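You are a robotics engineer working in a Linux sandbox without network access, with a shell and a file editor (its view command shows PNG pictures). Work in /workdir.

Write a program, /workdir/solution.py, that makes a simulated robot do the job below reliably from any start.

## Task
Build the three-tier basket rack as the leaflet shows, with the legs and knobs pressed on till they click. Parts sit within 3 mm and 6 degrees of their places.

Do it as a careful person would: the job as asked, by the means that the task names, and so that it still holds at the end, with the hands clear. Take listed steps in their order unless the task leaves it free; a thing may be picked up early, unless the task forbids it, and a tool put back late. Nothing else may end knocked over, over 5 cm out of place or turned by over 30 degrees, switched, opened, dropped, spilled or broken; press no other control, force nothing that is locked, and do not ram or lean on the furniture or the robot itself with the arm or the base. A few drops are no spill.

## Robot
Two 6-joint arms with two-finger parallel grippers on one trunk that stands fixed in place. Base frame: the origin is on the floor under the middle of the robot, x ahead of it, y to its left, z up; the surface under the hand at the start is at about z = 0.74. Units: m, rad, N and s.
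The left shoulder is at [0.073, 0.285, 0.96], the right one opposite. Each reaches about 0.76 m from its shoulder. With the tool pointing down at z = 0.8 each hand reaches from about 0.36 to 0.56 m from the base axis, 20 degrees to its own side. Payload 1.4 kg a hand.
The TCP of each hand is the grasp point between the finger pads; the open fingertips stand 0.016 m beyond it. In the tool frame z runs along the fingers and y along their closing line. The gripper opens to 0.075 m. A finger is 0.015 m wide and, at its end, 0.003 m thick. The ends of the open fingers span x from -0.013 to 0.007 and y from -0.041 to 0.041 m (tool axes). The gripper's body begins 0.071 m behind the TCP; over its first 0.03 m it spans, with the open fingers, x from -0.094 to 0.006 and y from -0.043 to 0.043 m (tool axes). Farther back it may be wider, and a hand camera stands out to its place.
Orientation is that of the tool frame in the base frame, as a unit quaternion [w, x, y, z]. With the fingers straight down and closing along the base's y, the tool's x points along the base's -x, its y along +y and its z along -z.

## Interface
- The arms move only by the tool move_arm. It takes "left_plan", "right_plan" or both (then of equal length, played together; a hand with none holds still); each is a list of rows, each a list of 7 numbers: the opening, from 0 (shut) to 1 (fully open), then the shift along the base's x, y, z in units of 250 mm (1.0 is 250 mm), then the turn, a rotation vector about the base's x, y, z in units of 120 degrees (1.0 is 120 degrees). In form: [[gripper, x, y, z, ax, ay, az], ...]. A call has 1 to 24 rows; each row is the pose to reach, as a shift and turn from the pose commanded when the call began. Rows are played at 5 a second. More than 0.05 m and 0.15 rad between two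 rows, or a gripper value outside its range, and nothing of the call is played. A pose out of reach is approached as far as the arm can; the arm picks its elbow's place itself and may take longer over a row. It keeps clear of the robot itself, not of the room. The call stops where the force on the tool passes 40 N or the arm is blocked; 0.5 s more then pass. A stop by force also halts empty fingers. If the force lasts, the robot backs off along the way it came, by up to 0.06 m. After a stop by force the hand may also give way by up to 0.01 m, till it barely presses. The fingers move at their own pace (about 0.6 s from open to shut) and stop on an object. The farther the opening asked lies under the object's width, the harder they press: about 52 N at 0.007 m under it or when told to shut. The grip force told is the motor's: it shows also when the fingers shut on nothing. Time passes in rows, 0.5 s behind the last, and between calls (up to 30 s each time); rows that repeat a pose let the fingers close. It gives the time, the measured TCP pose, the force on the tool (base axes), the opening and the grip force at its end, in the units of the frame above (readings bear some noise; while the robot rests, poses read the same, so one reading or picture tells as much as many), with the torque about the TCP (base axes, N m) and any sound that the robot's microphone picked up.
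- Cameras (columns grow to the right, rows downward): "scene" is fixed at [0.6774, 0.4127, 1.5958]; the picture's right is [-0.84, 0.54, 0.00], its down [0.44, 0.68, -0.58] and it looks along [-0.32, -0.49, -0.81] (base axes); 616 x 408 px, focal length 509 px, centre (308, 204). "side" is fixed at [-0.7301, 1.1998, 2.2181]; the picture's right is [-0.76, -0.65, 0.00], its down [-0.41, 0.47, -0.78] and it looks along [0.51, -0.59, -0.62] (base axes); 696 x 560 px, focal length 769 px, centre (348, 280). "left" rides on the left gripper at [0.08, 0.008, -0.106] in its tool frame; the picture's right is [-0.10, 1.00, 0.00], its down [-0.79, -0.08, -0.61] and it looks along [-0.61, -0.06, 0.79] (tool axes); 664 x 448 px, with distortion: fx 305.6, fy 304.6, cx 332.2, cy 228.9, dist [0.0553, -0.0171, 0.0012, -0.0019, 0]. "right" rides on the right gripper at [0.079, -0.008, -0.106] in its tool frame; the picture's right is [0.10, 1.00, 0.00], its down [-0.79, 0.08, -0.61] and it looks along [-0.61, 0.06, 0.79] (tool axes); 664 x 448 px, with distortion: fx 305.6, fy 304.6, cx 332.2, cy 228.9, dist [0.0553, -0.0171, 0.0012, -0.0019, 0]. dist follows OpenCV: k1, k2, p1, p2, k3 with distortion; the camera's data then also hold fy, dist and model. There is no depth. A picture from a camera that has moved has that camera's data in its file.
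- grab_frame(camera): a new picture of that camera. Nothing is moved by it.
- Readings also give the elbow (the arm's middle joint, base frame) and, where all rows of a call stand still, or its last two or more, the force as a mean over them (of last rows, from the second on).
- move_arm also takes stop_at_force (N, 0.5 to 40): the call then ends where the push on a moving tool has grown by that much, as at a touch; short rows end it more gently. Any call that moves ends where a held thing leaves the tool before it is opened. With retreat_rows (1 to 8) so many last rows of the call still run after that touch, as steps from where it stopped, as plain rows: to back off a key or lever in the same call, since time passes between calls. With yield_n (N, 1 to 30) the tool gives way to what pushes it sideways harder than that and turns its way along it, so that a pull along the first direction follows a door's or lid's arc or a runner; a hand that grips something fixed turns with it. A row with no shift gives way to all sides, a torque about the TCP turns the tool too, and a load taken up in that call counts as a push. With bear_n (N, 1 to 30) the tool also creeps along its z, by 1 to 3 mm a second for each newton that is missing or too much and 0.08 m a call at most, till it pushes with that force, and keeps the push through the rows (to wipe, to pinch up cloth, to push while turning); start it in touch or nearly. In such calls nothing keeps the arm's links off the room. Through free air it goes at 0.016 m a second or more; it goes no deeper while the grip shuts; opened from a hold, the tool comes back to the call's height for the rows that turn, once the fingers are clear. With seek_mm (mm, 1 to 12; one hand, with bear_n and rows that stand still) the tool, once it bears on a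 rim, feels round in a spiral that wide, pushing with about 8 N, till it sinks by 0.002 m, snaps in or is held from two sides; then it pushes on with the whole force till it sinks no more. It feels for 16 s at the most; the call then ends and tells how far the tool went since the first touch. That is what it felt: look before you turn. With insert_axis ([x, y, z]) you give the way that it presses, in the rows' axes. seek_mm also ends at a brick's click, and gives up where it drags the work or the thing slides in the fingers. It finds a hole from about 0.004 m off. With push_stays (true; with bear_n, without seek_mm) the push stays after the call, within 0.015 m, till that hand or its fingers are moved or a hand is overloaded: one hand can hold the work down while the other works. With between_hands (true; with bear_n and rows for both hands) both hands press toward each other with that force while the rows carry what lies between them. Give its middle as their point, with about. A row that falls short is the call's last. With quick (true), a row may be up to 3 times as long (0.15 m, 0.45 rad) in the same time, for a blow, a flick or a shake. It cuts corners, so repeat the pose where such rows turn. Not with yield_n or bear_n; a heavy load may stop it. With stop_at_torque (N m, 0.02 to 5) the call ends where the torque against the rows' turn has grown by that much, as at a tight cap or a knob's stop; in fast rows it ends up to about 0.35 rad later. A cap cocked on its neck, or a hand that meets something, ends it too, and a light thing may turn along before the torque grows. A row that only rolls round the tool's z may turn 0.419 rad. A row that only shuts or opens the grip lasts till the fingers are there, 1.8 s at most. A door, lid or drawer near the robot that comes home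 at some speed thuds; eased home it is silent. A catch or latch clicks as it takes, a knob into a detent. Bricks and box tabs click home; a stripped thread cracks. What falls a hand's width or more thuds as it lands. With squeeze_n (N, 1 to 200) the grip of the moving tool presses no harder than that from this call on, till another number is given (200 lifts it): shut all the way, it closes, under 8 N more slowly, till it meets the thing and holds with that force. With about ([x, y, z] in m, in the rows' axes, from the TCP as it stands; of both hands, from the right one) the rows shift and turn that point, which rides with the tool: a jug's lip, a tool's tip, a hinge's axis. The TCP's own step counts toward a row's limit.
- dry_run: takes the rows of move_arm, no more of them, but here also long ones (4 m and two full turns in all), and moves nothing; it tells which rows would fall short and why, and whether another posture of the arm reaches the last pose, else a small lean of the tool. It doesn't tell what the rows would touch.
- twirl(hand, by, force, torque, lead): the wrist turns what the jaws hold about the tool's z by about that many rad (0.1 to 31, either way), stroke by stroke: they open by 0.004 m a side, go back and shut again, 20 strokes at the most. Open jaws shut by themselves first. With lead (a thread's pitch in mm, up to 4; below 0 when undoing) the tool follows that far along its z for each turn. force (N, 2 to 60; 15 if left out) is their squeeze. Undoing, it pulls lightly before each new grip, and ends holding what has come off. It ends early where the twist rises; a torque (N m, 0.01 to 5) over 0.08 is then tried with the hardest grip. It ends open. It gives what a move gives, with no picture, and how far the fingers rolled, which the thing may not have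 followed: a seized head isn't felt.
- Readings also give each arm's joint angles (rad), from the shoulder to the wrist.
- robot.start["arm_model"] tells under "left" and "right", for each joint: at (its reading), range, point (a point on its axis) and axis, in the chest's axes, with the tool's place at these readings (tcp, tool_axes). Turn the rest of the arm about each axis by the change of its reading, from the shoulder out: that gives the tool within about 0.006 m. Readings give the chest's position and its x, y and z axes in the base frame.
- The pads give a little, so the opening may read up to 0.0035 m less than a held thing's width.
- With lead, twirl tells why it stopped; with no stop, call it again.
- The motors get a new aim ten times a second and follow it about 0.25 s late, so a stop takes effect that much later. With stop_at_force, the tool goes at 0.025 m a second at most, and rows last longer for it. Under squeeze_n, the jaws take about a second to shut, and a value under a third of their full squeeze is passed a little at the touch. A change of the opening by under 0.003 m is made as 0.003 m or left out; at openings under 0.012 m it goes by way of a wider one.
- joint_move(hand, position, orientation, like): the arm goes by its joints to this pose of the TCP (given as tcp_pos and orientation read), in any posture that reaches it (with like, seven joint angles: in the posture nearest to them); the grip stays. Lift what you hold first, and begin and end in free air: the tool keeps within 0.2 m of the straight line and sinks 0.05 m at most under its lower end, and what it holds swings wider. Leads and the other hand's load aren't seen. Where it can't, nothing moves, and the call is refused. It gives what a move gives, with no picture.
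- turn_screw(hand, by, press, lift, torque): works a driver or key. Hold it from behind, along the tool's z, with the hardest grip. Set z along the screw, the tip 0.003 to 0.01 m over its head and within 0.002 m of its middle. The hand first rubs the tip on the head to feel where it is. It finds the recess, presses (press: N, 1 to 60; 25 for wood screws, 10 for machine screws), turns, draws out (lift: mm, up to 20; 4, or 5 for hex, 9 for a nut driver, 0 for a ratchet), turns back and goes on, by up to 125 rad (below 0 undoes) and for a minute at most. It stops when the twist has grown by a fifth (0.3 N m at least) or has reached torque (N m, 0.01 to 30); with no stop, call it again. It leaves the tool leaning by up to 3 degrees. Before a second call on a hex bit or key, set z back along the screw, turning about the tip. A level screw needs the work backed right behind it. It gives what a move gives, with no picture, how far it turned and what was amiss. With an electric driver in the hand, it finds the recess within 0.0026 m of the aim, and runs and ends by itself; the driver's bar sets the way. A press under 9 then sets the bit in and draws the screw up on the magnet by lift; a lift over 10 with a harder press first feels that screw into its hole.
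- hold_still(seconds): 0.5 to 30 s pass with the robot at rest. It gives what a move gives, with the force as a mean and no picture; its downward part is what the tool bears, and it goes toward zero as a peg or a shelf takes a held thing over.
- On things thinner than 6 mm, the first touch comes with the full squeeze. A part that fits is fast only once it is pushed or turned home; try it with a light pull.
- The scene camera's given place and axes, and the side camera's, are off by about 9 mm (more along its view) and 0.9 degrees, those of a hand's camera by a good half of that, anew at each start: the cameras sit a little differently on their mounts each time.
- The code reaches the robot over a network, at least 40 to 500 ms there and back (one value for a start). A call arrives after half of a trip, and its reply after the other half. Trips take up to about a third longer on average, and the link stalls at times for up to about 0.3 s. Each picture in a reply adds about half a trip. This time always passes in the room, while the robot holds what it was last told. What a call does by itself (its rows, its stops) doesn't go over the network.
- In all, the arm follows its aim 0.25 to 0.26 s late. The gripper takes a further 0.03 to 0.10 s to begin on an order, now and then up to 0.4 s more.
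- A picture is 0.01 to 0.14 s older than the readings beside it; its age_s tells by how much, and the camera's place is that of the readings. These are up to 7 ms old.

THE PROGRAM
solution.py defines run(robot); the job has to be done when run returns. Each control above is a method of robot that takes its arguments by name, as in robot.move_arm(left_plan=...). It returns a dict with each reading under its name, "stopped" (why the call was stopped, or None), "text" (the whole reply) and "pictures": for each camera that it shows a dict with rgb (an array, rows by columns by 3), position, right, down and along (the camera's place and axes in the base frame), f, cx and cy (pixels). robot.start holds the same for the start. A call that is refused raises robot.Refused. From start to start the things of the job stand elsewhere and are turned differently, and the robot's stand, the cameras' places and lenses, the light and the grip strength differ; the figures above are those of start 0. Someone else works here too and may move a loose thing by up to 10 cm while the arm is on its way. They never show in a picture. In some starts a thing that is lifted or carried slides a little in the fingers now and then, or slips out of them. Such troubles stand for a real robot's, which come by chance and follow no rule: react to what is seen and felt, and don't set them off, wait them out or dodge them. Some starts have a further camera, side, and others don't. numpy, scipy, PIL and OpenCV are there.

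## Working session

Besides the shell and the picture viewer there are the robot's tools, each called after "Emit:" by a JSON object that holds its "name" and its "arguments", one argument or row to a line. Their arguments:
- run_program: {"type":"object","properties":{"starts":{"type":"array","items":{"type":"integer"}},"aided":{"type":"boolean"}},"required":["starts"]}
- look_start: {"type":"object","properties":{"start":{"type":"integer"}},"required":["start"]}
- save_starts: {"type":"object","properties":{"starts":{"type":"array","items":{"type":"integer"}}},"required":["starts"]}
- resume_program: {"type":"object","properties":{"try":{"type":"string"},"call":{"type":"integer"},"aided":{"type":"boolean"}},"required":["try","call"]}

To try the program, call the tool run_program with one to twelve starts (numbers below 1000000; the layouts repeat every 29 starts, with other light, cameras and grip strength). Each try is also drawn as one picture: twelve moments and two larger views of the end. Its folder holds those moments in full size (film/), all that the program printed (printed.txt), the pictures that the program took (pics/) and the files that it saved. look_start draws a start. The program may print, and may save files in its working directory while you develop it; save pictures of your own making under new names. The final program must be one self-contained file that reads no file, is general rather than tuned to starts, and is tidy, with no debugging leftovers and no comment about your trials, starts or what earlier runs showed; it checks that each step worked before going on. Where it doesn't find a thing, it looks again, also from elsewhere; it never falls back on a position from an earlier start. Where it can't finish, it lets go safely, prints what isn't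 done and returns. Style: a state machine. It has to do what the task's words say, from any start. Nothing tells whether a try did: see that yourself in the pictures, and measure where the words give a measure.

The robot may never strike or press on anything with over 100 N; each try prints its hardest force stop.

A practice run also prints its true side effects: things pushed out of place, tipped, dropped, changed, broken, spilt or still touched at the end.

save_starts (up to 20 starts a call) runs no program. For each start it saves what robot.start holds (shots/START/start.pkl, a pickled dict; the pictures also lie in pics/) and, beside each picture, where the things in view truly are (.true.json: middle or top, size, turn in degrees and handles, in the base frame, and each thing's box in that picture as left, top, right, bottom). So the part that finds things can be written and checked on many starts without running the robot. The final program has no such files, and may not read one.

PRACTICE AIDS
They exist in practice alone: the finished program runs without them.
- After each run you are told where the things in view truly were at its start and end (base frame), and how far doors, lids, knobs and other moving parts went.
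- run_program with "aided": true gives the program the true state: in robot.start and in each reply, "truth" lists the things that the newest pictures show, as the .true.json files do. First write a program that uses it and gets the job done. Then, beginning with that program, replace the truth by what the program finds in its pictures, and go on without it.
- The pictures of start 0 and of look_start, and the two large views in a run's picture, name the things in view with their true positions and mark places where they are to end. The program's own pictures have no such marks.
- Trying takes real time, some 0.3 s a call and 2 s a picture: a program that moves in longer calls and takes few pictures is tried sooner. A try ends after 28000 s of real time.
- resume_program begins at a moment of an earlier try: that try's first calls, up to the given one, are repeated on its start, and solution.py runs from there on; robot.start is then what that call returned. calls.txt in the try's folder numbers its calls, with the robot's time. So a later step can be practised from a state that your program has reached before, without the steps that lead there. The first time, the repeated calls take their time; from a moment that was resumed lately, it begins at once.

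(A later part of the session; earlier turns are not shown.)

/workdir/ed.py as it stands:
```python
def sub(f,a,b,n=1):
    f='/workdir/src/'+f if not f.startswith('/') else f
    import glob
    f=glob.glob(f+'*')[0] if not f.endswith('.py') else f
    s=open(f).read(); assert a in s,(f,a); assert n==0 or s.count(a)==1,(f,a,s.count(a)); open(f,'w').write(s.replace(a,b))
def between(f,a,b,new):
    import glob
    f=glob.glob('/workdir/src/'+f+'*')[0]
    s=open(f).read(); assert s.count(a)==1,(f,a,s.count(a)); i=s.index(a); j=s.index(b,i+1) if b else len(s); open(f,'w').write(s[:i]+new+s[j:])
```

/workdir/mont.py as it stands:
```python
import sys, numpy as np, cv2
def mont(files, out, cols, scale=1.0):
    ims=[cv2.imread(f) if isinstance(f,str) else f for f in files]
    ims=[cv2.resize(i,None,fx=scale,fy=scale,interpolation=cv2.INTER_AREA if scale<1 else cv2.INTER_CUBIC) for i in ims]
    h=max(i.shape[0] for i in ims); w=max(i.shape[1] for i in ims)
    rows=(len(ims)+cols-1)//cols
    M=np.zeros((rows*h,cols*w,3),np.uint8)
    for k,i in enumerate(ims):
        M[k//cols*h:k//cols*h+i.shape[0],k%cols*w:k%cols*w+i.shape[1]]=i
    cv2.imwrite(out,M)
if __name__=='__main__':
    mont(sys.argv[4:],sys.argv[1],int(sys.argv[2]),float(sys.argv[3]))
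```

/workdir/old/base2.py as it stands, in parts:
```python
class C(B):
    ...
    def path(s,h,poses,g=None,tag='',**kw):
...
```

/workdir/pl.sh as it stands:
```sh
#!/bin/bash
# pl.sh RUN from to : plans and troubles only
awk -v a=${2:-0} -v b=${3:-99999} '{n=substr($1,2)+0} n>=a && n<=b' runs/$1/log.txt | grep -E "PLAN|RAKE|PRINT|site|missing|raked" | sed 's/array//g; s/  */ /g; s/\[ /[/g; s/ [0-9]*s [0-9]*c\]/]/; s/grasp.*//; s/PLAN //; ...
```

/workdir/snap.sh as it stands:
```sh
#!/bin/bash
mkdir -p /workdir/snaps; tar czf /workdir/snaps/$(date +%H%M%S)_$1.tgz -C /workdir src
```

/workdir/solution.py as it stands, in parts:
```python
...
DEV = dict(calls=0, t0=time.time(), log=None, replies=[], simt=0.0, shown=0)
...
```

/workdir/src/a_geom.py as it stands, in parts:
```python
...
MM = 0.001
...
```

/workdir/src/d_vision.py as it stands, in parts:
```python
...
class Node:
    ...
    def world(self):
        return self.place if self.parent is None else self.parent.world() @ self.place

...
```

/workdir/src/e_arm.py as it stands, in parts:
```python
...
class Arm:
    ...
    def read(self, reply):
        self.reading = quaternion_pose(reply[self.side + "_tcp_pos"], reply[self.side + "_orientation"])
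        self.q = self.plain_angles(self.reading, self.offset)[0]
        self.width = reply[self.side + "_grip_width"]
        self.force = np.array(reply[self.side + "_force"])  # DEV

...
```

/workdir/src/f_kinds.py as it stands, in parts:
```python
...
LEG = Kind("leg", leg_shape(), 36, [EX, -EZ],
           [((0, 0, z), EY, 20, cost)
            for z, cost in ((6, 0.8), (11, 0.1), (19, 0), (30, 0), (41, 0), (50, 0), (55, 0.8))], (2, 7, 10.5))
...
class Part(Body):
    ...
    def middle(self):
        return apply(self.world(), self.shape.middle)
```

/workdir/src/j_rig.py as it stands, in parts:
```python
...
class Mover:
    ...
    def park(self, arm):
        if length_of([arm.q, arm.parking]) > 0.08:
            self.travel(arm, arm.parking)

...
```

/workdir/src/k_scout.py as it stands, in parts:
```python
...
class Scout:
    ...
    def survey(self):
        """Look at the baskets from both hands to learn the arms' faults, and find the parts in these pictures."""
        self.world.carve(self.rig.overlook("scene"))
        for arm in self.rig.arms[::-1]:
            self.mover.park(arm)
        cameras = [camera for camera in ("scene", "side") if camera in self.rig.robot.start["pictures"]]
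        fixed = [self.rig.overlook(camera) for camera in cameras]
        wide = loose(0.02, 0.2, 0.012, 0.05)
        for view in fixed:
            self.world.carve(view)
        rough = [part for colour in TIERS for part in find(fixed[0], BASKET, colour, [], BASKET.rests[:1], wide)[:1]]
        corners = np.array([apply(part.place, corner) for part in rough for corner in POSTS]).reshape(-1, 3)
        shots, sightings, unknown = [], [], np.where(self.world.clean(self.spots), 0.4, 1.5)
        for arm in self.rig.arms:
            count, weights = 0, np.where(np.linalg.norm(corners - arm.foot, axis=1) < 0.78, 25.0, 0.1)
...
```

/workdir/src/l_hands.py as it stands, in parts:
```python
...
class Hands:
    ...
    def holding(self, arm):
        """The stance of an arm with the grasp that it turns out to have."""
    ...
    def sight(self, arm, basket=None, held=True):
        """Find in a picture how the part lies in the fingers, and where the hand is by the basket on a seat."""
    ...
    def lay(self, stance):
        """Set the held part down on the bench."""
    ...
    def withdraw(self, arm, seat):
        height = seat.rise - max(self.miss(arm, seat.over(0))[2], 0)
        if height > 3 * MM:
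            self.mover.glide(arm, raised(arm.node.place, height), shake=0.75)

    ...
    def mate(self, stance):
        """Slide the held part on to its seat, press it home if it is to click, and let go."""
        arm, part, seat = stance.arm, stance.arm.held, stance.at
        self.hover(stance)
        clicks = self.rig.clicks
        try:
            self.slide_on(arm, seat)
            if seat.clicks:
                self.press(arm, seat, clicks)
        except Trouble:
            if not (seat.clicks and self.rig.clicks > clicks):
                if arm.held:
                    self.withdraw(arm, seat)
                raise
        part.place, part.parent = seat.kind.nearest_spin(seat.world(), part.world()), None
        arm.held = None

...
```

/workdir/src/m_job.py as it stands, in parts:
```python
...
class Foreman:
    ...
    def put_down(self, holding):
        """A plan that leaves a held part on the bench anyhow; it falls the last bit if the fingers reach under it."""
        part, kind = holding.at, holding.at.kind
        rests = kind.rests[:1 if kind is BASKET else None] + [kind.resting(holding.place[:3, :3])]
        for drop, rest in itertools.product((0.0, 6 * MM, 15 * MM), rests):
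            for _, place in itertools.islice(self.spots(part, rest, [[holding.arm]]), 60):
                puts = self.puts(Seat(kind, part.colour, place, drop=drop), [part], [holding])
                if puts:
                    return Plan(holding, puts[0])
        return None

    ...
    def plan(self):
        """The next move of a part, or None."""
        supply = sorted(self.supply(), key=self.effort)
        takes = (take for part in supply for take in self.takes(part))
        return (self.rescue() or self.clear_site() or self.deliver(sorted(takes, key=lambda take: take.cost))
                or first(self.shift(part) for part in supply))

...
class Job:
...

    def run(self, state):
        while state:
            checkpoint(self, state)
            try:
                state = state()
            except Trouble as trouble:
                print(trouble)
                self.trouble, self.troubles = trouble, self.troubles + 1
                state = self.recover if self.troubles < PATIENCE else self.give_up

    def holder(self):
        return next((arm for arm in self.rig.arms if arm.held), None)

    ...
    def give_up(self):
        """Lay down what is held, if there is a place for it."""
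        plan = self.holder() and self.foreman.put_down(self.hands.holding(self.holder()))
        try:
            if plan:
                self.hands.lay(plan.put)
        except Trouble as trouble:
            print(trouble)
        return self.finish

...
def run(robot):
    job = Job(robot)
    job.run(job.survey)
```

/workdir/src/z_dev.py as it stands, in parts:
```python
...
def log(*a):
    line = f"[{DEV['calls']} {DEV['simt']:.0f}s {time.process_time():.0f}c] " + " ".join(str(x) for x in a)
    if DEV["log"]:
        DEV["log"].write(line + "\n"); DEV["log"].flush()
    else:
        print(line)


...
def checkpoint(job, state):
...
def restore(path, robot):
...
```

View /workdir/tmp/a.png

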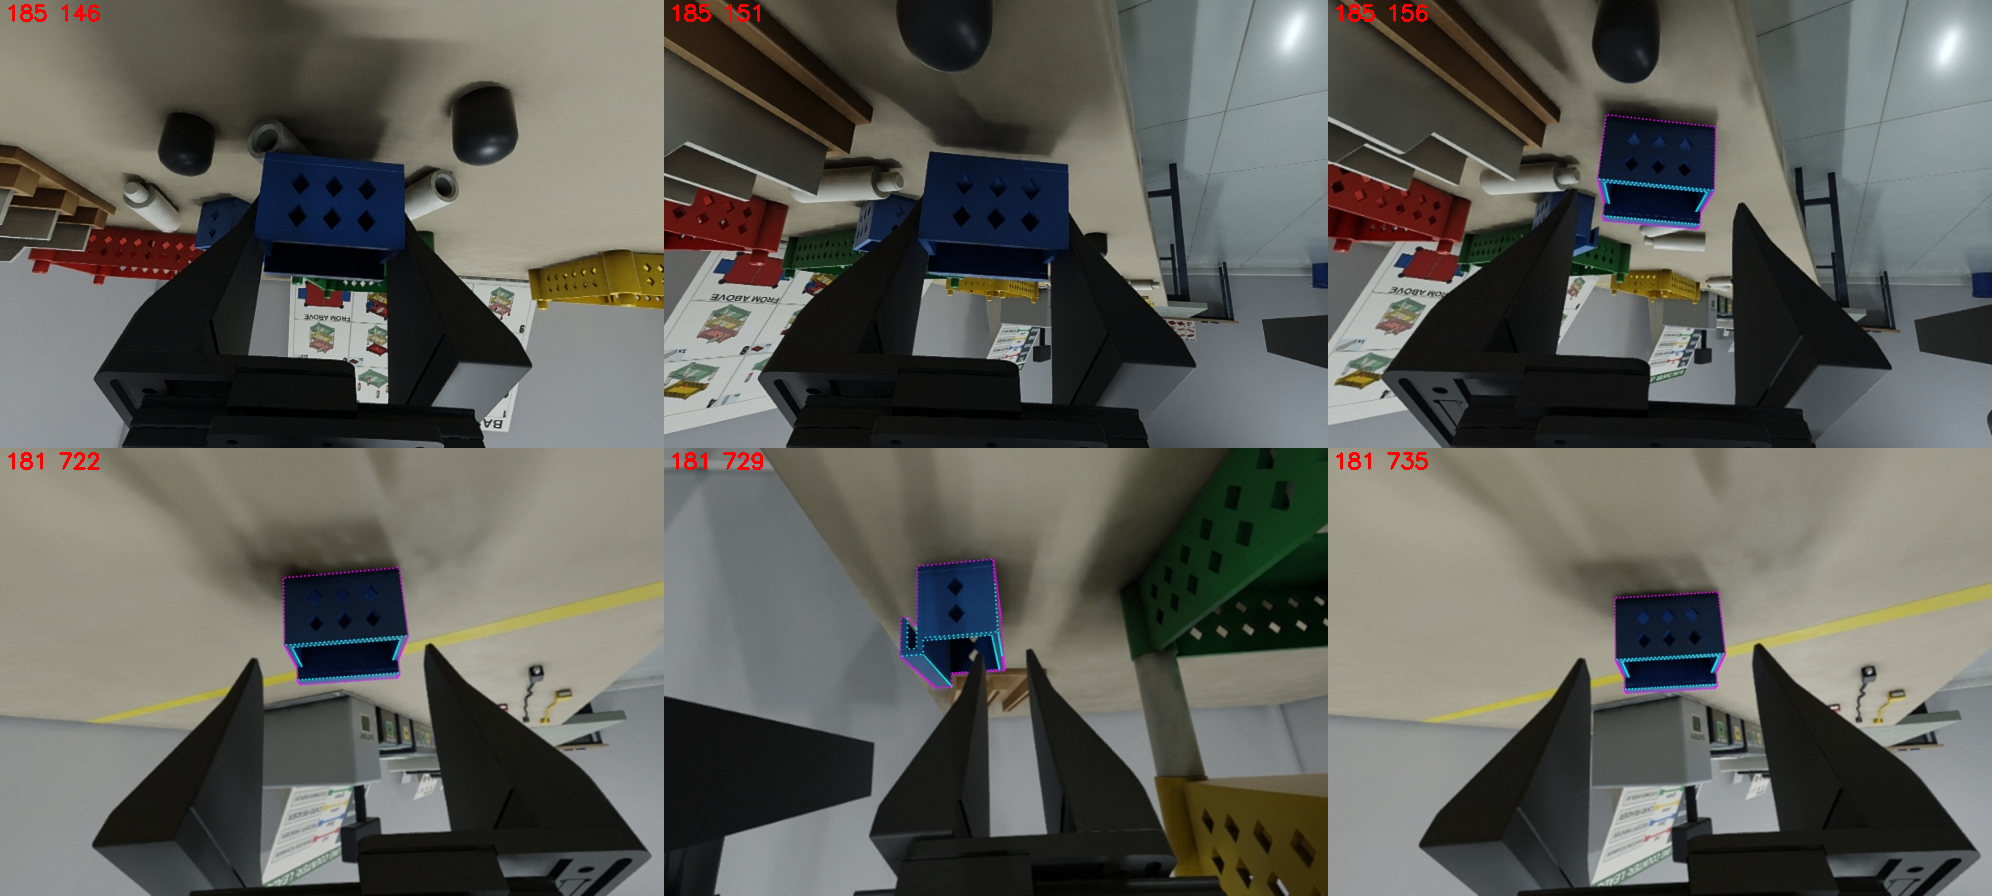

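```bash
cd /workdir && ./pl.sh 033_start185 0 160 | cut -c1-170; cat > tmp/q.py <<'EOF'
exec(open('dv.py').read())
ims=[]
for f in sorted(glob.glob('runs/033_start185/dev/s0[01]*_decide.pk')):
    c=int(os.path.basename(f)[1:5])
    if c>160: break
    job,st=restore(f,None)
    print(c,[tuple((p.middle()[:2]*1e3).astype(int).tolist()) for p in job.world.parts if p.kind is LEG and p.middle()[1]<0.0])
EOF
python3 tmp/q.py
```

```text
   searches x1
[29] site [0.43 -0 ] 90.0
[29] leg l c0.6 at[375 85 760] tilt0 -> spot l c0.6 at[456 212 760] tilt0 
[43] RAKE leg [706 20] r c5.3 at[715 25 761] tilt59 roll-86 pull35 beyond22
[50] raked [2.91 3.12 8.27 0.47 -1.43 0.14] [10.7 6.3 -5.3]
   searches x1
[57] leg r c0.8 at[528 -29 759] tilt18 -> spot r c0.7 at[489 -316 759] tilt18 
[72] RAKE leg [704 23] l c4.6 at[731 12 753] tilt59 roll86 pull60 beyond41
[79] raked [6.08 -3.08 14.85 -1.27 -2.39 -0.41] [9.5 -3.9 -3.8]
   searches x1
[85] RAKE leg [684 29] r c4.4 at[685 29 756] tilt47 roll-95 pull60 beyond11
[92] raked [5.3 2.39 11.81 0.71 -2.06 -0.36] [6.1 3.1 -2.6]
[94] RAKE leg [656 4] l c4.0 at[695 -16 756] tilt50 roll96 pull60 beyond54
[102] raked [8.13 -4.33 15.62 -1.39 -2.82 -0.07] [5.9 -3.9 -2.6]
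   searches x1
[109] leg l c1.3 at[607 26 757] tilt36 -> spot l c1.5 at[544 282 757] tilt36 
[123] blue cup r c0.3 at[459 -13 767] tilt9 -> spot r c0.3 at[536 -265 767] tilt9 
[137] blue cup r c0.5 at[521 101 766] tilt36 -> spot r c0.5 at[419 -189 766] tilt36 
[148] PRINT something lies under the cup
[148] blue cup r c0.0 at[433 -185 783] tilt42 -> spot r c0.6 at[403 -326 766] tilt38 
[156] site [0.43 -0 ] 90.0
[156] green basket r c0.8 at[650 -220 771] tilt27 -> spot r c0.7 at[493 -36 771] tilt27 
26 [(482, -140), (517, -209), (547, -23)]
29 [(480, -141), (517, -209), (547, -23)]
43 [(480, -141), (517, -209), (547, -23)]
52 [(480, -141), (517, -209), (547, -23)]
57 [(480, -141), (517, -209), (547, -23)]
72 [(483, -139), (521, -206), (509, -323)]
81 [(483, -139), (521, -206), (509, -323)]
85 [(483, -139), (521, -206), (509, -323)]
94 [(483, -139), (521, -206), (509, -323)]
104 [(483, -139), (521, -206), (509, -323)]
109 [(483, -139), (521, -206), (509, -323)]
123 [(483, -139), (521, -206), (509, -323)]
137 [(482, -139), (518, -209), (508, -323)]
148 [(482, -139), (518, -209), (508, -323)]
156 [(482, -139), (518, -209), (508, -324)]
```

```bash
cd /workdir && cat src/f_kinds.py | sed -n 1,129p; cat build.py
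```

```text
# ---------------------------------------------------------------- what can be done with each kind of part

class Grasp:
    """A pinch: the tool's pose in the part's axes, the width between the pads, and how much it is disliked."""

    def __init__(self, tool, width, cost):
        self.tool, self.width, self.cost = tool, width, cost
        self.opening = min(width + 16 * MM, OPEN) * (width > 0)


class Kind:
    """A kind of part. It looks the same after `fold` turns about its z; `downs` are the sides that it can rest on;
    `pinches` are (point, closing direction, width, cost) in mm, the point being where the pads' middles go."""

    def __init__(self, name, shape, fold, downs, pinches=(), depths=(3,)):
        self.name, self.shape, self.fold = name, shape, fold
        self.spins = poses(np.zeros(3), turns(np.arange(fold) * 2 * math.pi / fold, 2))
        self.rests = [self.resting(turn_onto(unit(np.array(down, float) + [1e-9, 0, 0]), -EZ)) for down in downs]
        self.skin = self.thinned(shape.edges(np.array([1.0, 0.5, 0.2]))[0], shape.radius / 9)
        self.grasps = [grasp for pinch in pinches for grasp in self.around(*pinch, depths)]
        self.tools = np.array([grasp.tool for grasp in self.grasps]).reshape(-1, 4, 4)
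        self.costs = np.array([grasp.cost for grasp in self.grasps])

    def resting(self, axes):
        """The pose with these axes that touches the floor z = 0, its middle over the origin."""
        return pose(-(axes @ self.shape.middle) * [1, 1, 0] - (self.shape.corners @ axes[2]).min() * EZ, axes)

    @staticmethod
    def thinned(points, spacing):
        return points[np.unique((points / spacing).round(), axis=0, return_index=True)[1]]

    def around(self, point, closing, width, cost, depths):
        """The grasps of one pinch from all the directions in which the open hand is clear of the part."""
        grasps = []
        for flip in (1,) if self.fold > 2 else (1, -1):
            y = flip * np.array(closing, float)
            for angle in np.arange(0, 360, 9) * DEG:
                z = rot(y * angle) @ -EZ if abs(y[2]) < 0.5 else rot(y * angle) @ EX
                axes = np.stack([cross(y, z), y, z], 1)
                for depth in depths:
                    tool = pose((point - axes @ [-2.0, 0, depth]) * MM, axes)
                    grasp = Grasp(tool, width * MM, cost + 0.03 * max(depth, 0))
                    tools = np.array([tool, tool @ pose(-0.012 * EZ), tool, tool])
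                    openings = [grasp.opening, grasp.opening, grasp.width + 8 * MM, grasp.width + 3 * MM]
                    balls = gripper_balls(tools, np.array(openings))
                    room = self.shape.distance(balls.reshape(-1, 3)).reshape(4, -1) - HAND[:, 3]
                    if (room[:3].min() > 2.5 * MM and room[3].min() > 0.5 * MM
                            and room[0, HAND[:, 2] < -0.025].min() > 6 * MM):
                        grasps.append(grasp)
        return grasps

    def firm(self, grasp):
        """Whether enough of both pads bears on the part."""
        pad = np.array([(x, 0, z) for x in range(-14, 6, 2) for z in range(-12, 12, 2) if x > z - 17]) * MM
        pads = [apply(grasp.tool, pad + side * (grasp.width / 2 - MM) * EY) for side in (-1, 1)]
        return all((self.shape.distance(points) < 0).sum() >= 12 for points in pads)

    def level(self, place, like):
        """The pose, shifted and turned in the plane from like, that is nearest to place."""
        turn = rot(EZ * yaw_of(place @ inv(like)))
        shift = (apply(place, self.shape.middle) - apply(like, self.shape.middle)) * [1, 1, 0]
        middle = apply(like, self.shape.middle)
        return pose(middle + shift - turn @ middle, turn) @ like

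    def tipped(self, place):
        """Whether a pose is of any but the usual rest."""
        return abs(place[2, 2] - self.rests[0][2, 2]) > 0.1

    def alike(self, place, like):
        """Whether a fit that starts from either of two resting poses would end the same."""
        if self is LEG:
            return abs(place[:3, 2] @ like[:3, 2]) > 0.9
        way = gap(self.nearest_spin(place, like), like)
        return abs(way[2]) < MM and np.linalg.norm(way[3:]) < 0.45

    def nearest_spin(self, place, like):
        """The pose that looks the same as place and is turned least from like."""
        if self.fold > 2:
            return pose(place[:3, 3], turn_onto(like[:3, 2], place[:3, 2]) @ like[:3, :3])
        options = place @ self.spins
        return options[(options[:, :3, :3] * like[:3, :3]).sum((1, 2)).argmax()]


BASKET = Kind("basket", basket_shape(), 2, [-EZ, EZ],
              [((93, y, 30), EX, 3, 0.2 + abs(y) / 60) for y in (-30, 0, 30)]
              + [((x, 63, 30), EY, 3, abs(x) / 100) for x in (-58, -32, 32, 58)])
DIVIDER = Kind("divider", divider_shape(), 2, [EY],
               [((0, 0, 34), EY, 3, 0), ((0, 0, 12), EY, 3, 0.5), ((0, 0, 23), EZ, 46, 1)]
               + [((42, 0, 17), EZ, 34, 1), ((42, 0, 23), EY, 3, 1), ((42, 0, 31), EY, 3, 1)], (3, 10.5))
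LEG = Kind("leg", leg_shape(), 36, [EX, -EZ],
           [((0, 0, z), EY, 20, cost)
            for z, cost in ((6, 0.8), (11, 0.1), (19, 0), (30, 0), (41, 0), (50, 0), (55, 0.8))], (2, 7, 10.5))
KNOB = Kind("knob", knob_shape(), 36, [-EZ, EX, EZ], [((0, 0, z), EY, 21.6, 0) for z in (6, 10, 13)], (2, 6.5, 9.5))
CUP = Kind("cup", cup_shape(), 1, [-EZ, EX, -EX, -EY, (0, 26, -7), (0, -8, 33)],
           [((0, -2, 25), EX, 58, 0), ((0, -16.5, 26), EY, 3, 0.1), ((0, -2, 11), EX, 58, 0.3),
            ((0, 0, 12), EY, 36, 0.3)]
           + [((0, y, 30), EX, 58, 0.6) for y in (-10, 10)] + [((x, 3.55, 31), EY, 43.1, 0.6) for x in (-20, 0, 20)])
HOLDER = Kind("holder", holder_shape(), 2, [-EZ])
POSTS = np.array([(x, y, 41.5) for x in (-90, 90) for y in (-60, 60)]) * MM
POCKETS = np.array([(0, y, 8) for y in (-36, 0, 36)]) * MM
FLOOR = 5.9 * MM
TIERS = ("green", "yellow", "red")
KIT = {**{(BASKET, colour): 1 for colour in TIERS},
       (HOLDER, "wood"): 1, (CUP, "blue"): 2, (DIVIDER, "white"): 3, (LEG, "white"): 8, (KNOB, "black"): 4}


class Part(Body):
    """A thing of the kit that has been found."""

    def __init__(self, kind, colour, place, parent=None):
        super().__init__(kind.shape, colour, place, parent)
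        self.kind = kind
        self.built = False
        self.score = self.credits = 0.0
        self.moves = 0
        self.distance = 1.0
        self.contents = [Part(DIVIDER, "white", pose(pocket), self) for pocket in POCKETS if kind is HOLDER]

    def credit(self, score):
        self.credits += max(score - 0.7, 0)

    def trust(self):
        """How sure it is that the part is there, from all the pictures that bore it out."""
        return 9.0 if self.built else self.parent.trust() if isinstance(self.parent, Part) else self.credits

    def middle(self):
        return apply(self.world(), self.shape.middle)
import glob,sys,re
args=sys.argv[1:]
src=''.join(open(f).read() for f in sorted(glob.glob('/workdir/src/[a-w]_*.py')))
if args and args[0]=='final':
    import ast
    drop=set()
    for n in ast.walk(ast.parse(src)):
        if isinstance(n,ast.Expr) and isinstance(n.value,ast.Call) and getattr(n.value.func,'id','') in('log','show','describe','checkpoint'):
            drop|=set(range(n.lineno,n.end_lineno+1))
    src=''.join(l for k,l in enumerate(src.splitlines(True),1) if k not in drop and not l.rstrip().endswith('# DEV'))
    src=re.sub(r'\n{4,}','\n\n\n',src)
else:
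    resume=None
    if args: resume=sorted(glob.glob(f'/workdir/runs/{args[0]}*/dev/s{int(args[1]):04d}_*.pk'),key=lambda f:__import__('os').path.getmtime(f))[0]
    src+=open('/workdir/src/z_dev.py').read()+f'\nRESUME={resume!r}\nRESUME_STATE={(args[2] if len(args)>2 else None)!r}\n'
    for f in sorted(glob.glob('/workdir/src/x_*.py')): src+=open(f).read()
    print(resume)
compile(src,'solution.py','exec')
open('/workdir/solution.py','w').write(src)
```

```bash
cd /workdir && cat > tmp/e.py <<'EOF'
from ed import *
sub('l_','''                if arm.held:
                    self.withdraw(arm, seat)
                raise
''','''                if arm.held:
                    self.withdraw(arm, seat)
                    self.sight(arm, seat.guide, held=False)
                raise
''')
sub('m_','for drop, rest in itertools.product((0.0, 6 * MM, 15 * MM), rests):','for rest, drop in itertools.product(rests, (0.0, 6 * MM, 15 * MM)):')
sub('m_','''    def run(self, state):
        while state:
            checkpoint(self, state)
            try:
                state = state()
            except Trouble as trouble:
                print(trouble)
''','''    def run(self, state):
        """Whatever goes wrong in a state, the job recovers from it, or in the end gives up safely."""
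        while state:
            checkpoint(self, state)
            try:
                state = state()
            except Exception as trouble:
                log("" if isinstance(trouble, Trouble) else "CRASH " + traceback.format_exc())
                print(trouble)
''')
sub('m_','''        plan = self.holder() and self.foreman.put_down(self.hands.holding(self.holder()))
        try:
            if plan:
                self.hands.lay(plan.put)
        except Trouble as trouble:
''','''        try:
            if plan := self.holder() and self.foreman.put_down(self.hands.holding(self.holder())):
                self.hands.lay(plan.put)
        except Exception as trouble:
''')
sub('m_','''                self.mover.park(arm)
            except Trouble as trouble:
''','''                self.mover.park(arm)
            except Exception as trouble:
''')
EOF
PYTHONPATH=. python3 tmp/e.py; sed -n 1,60p src/a_geom.py; grep -n "class Fit" -A75 src/d_vision.py
```

```text
"""Builds the three-tier basket rack with two soft arms.

The parts are found by fitting their shapes to pictures, most of them from the hands' cameras. The Foreman chooses the
next move in the leaflet's order, the Planner finds grasps and free ways for it, and the Hands carry it out, looking
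again before each grip and each mating. Job, at the end of the file, is the state machine:

    survey -> decide -> take -> (hand_over) -> put -> check -> decide ... -> finish
              decide -> search, rake or drag -> decide
    a Trouble in any state -> recover -> decide; too many of them in one step -> give_up -> finish
"""

import itertools
import math
import re

import cv2
import numpy as np
from scipy import ndimage
from scipy.spatial import ConvexHull, cKDTree
from scipy.spatial.distance import cdist
from scipy.spatial.transform import Rotation

cv2.setNumThreads(1)
MM = 0.001
DEG = math.pi / 180
EX, EY, EZ = np.eye(3)


# ---------------------------------------------------------------- geometry

def unit(v):
    return v / np.maximum(np.linalg.norm(v, axis=-1, keepdims=True), 1e-12)


def cross(a, b):
    a, b = np.asarray(a), np.asarray(b)
    return np.stack([a[..., 1] * b[..., 2] - a[..., 2] * b[..., 1], a[..., 2] * b[..., 0] - a[..., 0] * b[..., 2],
                     a[..., 0] * b[..., 1] - a[..., 1] * b[..., 0]], -1)


def rot(v):
    """Rotation matrix of a rotation vector."""
    x, y, z = v
    angle = math.sqrt(x * x + y * y + z * z)
    if angle < 1e-12:
        return np.eye(3)
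    k = np.array([[0, -z, y], [z, 0, -x], [-y, x, 0]]) / angle
    return np.eye(3) + math.sin(angle) * k + (1 - math.cos(angle)) * k @ k


def rotvec(r):
    """Rotation vector of a rotation matrix."""
    v = np.array([r[2, 1] - r[1, 2], r[0, 2] - r[2, 0], r[1, 0] - r[0, 1]]) / 2
    s, c = math.sqrt(v @ v), (r[0, 0] + r[1, 1] + r[2, 2] - 1) / 2
    if s < 1e-6:
        return v if c > 0 else Rotation.from_matrix(r).as_rotvec()
    return v * (math.atan2(s, c) / s)


def pose(p=(0, 0, 0), r=None):
277:class Fit:
278-    """Moves the free nodes ({node: six standard deviations}) till the bodies' edges lie on the pictures' edges."""
279-
280-    def __init__(self, views, free, bodies, others=(), reach=8):
281-        self.free, self.priors = list(free), [node.place for node in free]
282-        self.stiffness = 1 / np.concatenate([np.asarray(free[node], float) for node in free]) ** 2
283-        self.information = np.diag(self.stiffness)
284-        stages = [(r, r) for r in (30, 20, 12, 7, 4) if r <= reach] + [(2.5, 2), (1.5, 1.5)]
285-        for stage in stages:
286-            self.matches = [Match(view, body, list(bodies) + list(others), stage[0] > 3)
287-                            for view in views for body in bodies]
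288-            self.matches = [m for m in self.matches if len(m.points)]
289-            for r in stage:
290-                for match in self.matches:
291-                    match.search(r)
292-                for share in (0.8, 0.6, 0.5) if r > 3 else (0.5, 0.4, 0.3):
293-                    self.step(r * share, 1 / max(r / 2, 1) ** 2)
294-
295-    def step(self, scale, trust):
296-        self.information = np.diag(self.stiffness)
297-        push = -self.stiffness * np.concatenate([gap(n.place, p) for n, p in zip(self.free, self.priors)])
298-        for match in self.matches:
299-            errors, slopes = match.errors(), match.slopes(self.free)
300-            weights = trust * match.weights / (1 + (errors / scale) ** 2) ** 2
301-            self.information += slopes.T @ (slopes * weights[:, None])
302-            push += slopes.T @ (weights * errors)
303-        for node, d in zip(self.free, np.linalg.solve(self.information, push).reshape(-1, 6)):
304-            node.place = nudge(node.place, d)
305-
306-    def spread(self, node):
307-        """The covariance of a free node's pose."""
308-        k = 6 * self.free.index(node)
309-        return np.linalg.inv(self.information)[k:k + 6, k:k + 6]
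```

```bash
cd /workdir && cat > tmp/e.py <<'EOF'
from ed import *
sub('l_','''                    self.withdraw(arm, seat)
                    self.sight(arm, seat.guide, held=False)
                raise
''','''                    self.withdraw(arm, seat)
                    if seat.clicks:  # pressing may have shifted the rack
                        self.sight(arm, seat.guide, held=False)
                raise
''')
sub('m_','''                log("" if isinstance(trouble, Trouble) else "CRASH " + traceback.format_exc())
''','''                if not isinstance(trouble, Trouble): log("PRINT CRASH " + traceback.format_exc())  # DEV
''')
EOF
PYTHONPATH=. python3 tmp/e.py; python3 build.py final && python3 lint.py 120; sed -n '/^class Job/,/def holder/p' solution.py; python3 build.py; (CAP=250 timeout 400 python3 sim.py '[24]' 2>&1 | tail -3 & CAP=250 timeout 400 python3 sim.py '[5]' 2>&1 | tail -3; wait)
```

```text
lines 3219 long Counter()
unused run
undefined []
class Job:
    """Each state is a method that returns the next state."""

    def __init__(self, robot):
        self.rig = Rig(robot)
        self.world = World(self.rig.arms)
        planner = Planner(self.world)
        self.mover = Mover(self.rig, planner)
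        self.scout = Scout(self.rig, self.world, self.mover)
        self.hands = Hands(self.rig, self.world, planner, self.mover, self.scout)
        self.foreman = Foreman(self.world, planner, self.scout)
        self.plan = self.stance = self.trouble = None
        self.mated = False
        self.looks = self.troubles = self.detours = 0

    def run(self, state):
        """Whatever goes wrong in a state, the job recovers from it, or in the end gives up safely."""
        while state:
            try:
                state = state()
            except Exception as trouble:
                print(trouble)
                self.trouble, self.troubles = trouble, self.troubles + 1
                state = self.recover if self.troubles < PATIENCE else self.give_up

    def holder(self):
None
5 0 site [0.43 0.02] aside 6 rake 1 pass 3 maxput 2.0 cpu 41  []
24 0 site [ 0.46 -0.03] aside 9 rake 4 pass 6 maxput 1.7 cpu 48  []
```

```bash
cd /workdir && ./snap.sh before034 && tail -3 solution.py
```

```text
RESUME=None
RESUME_STATE=None
```

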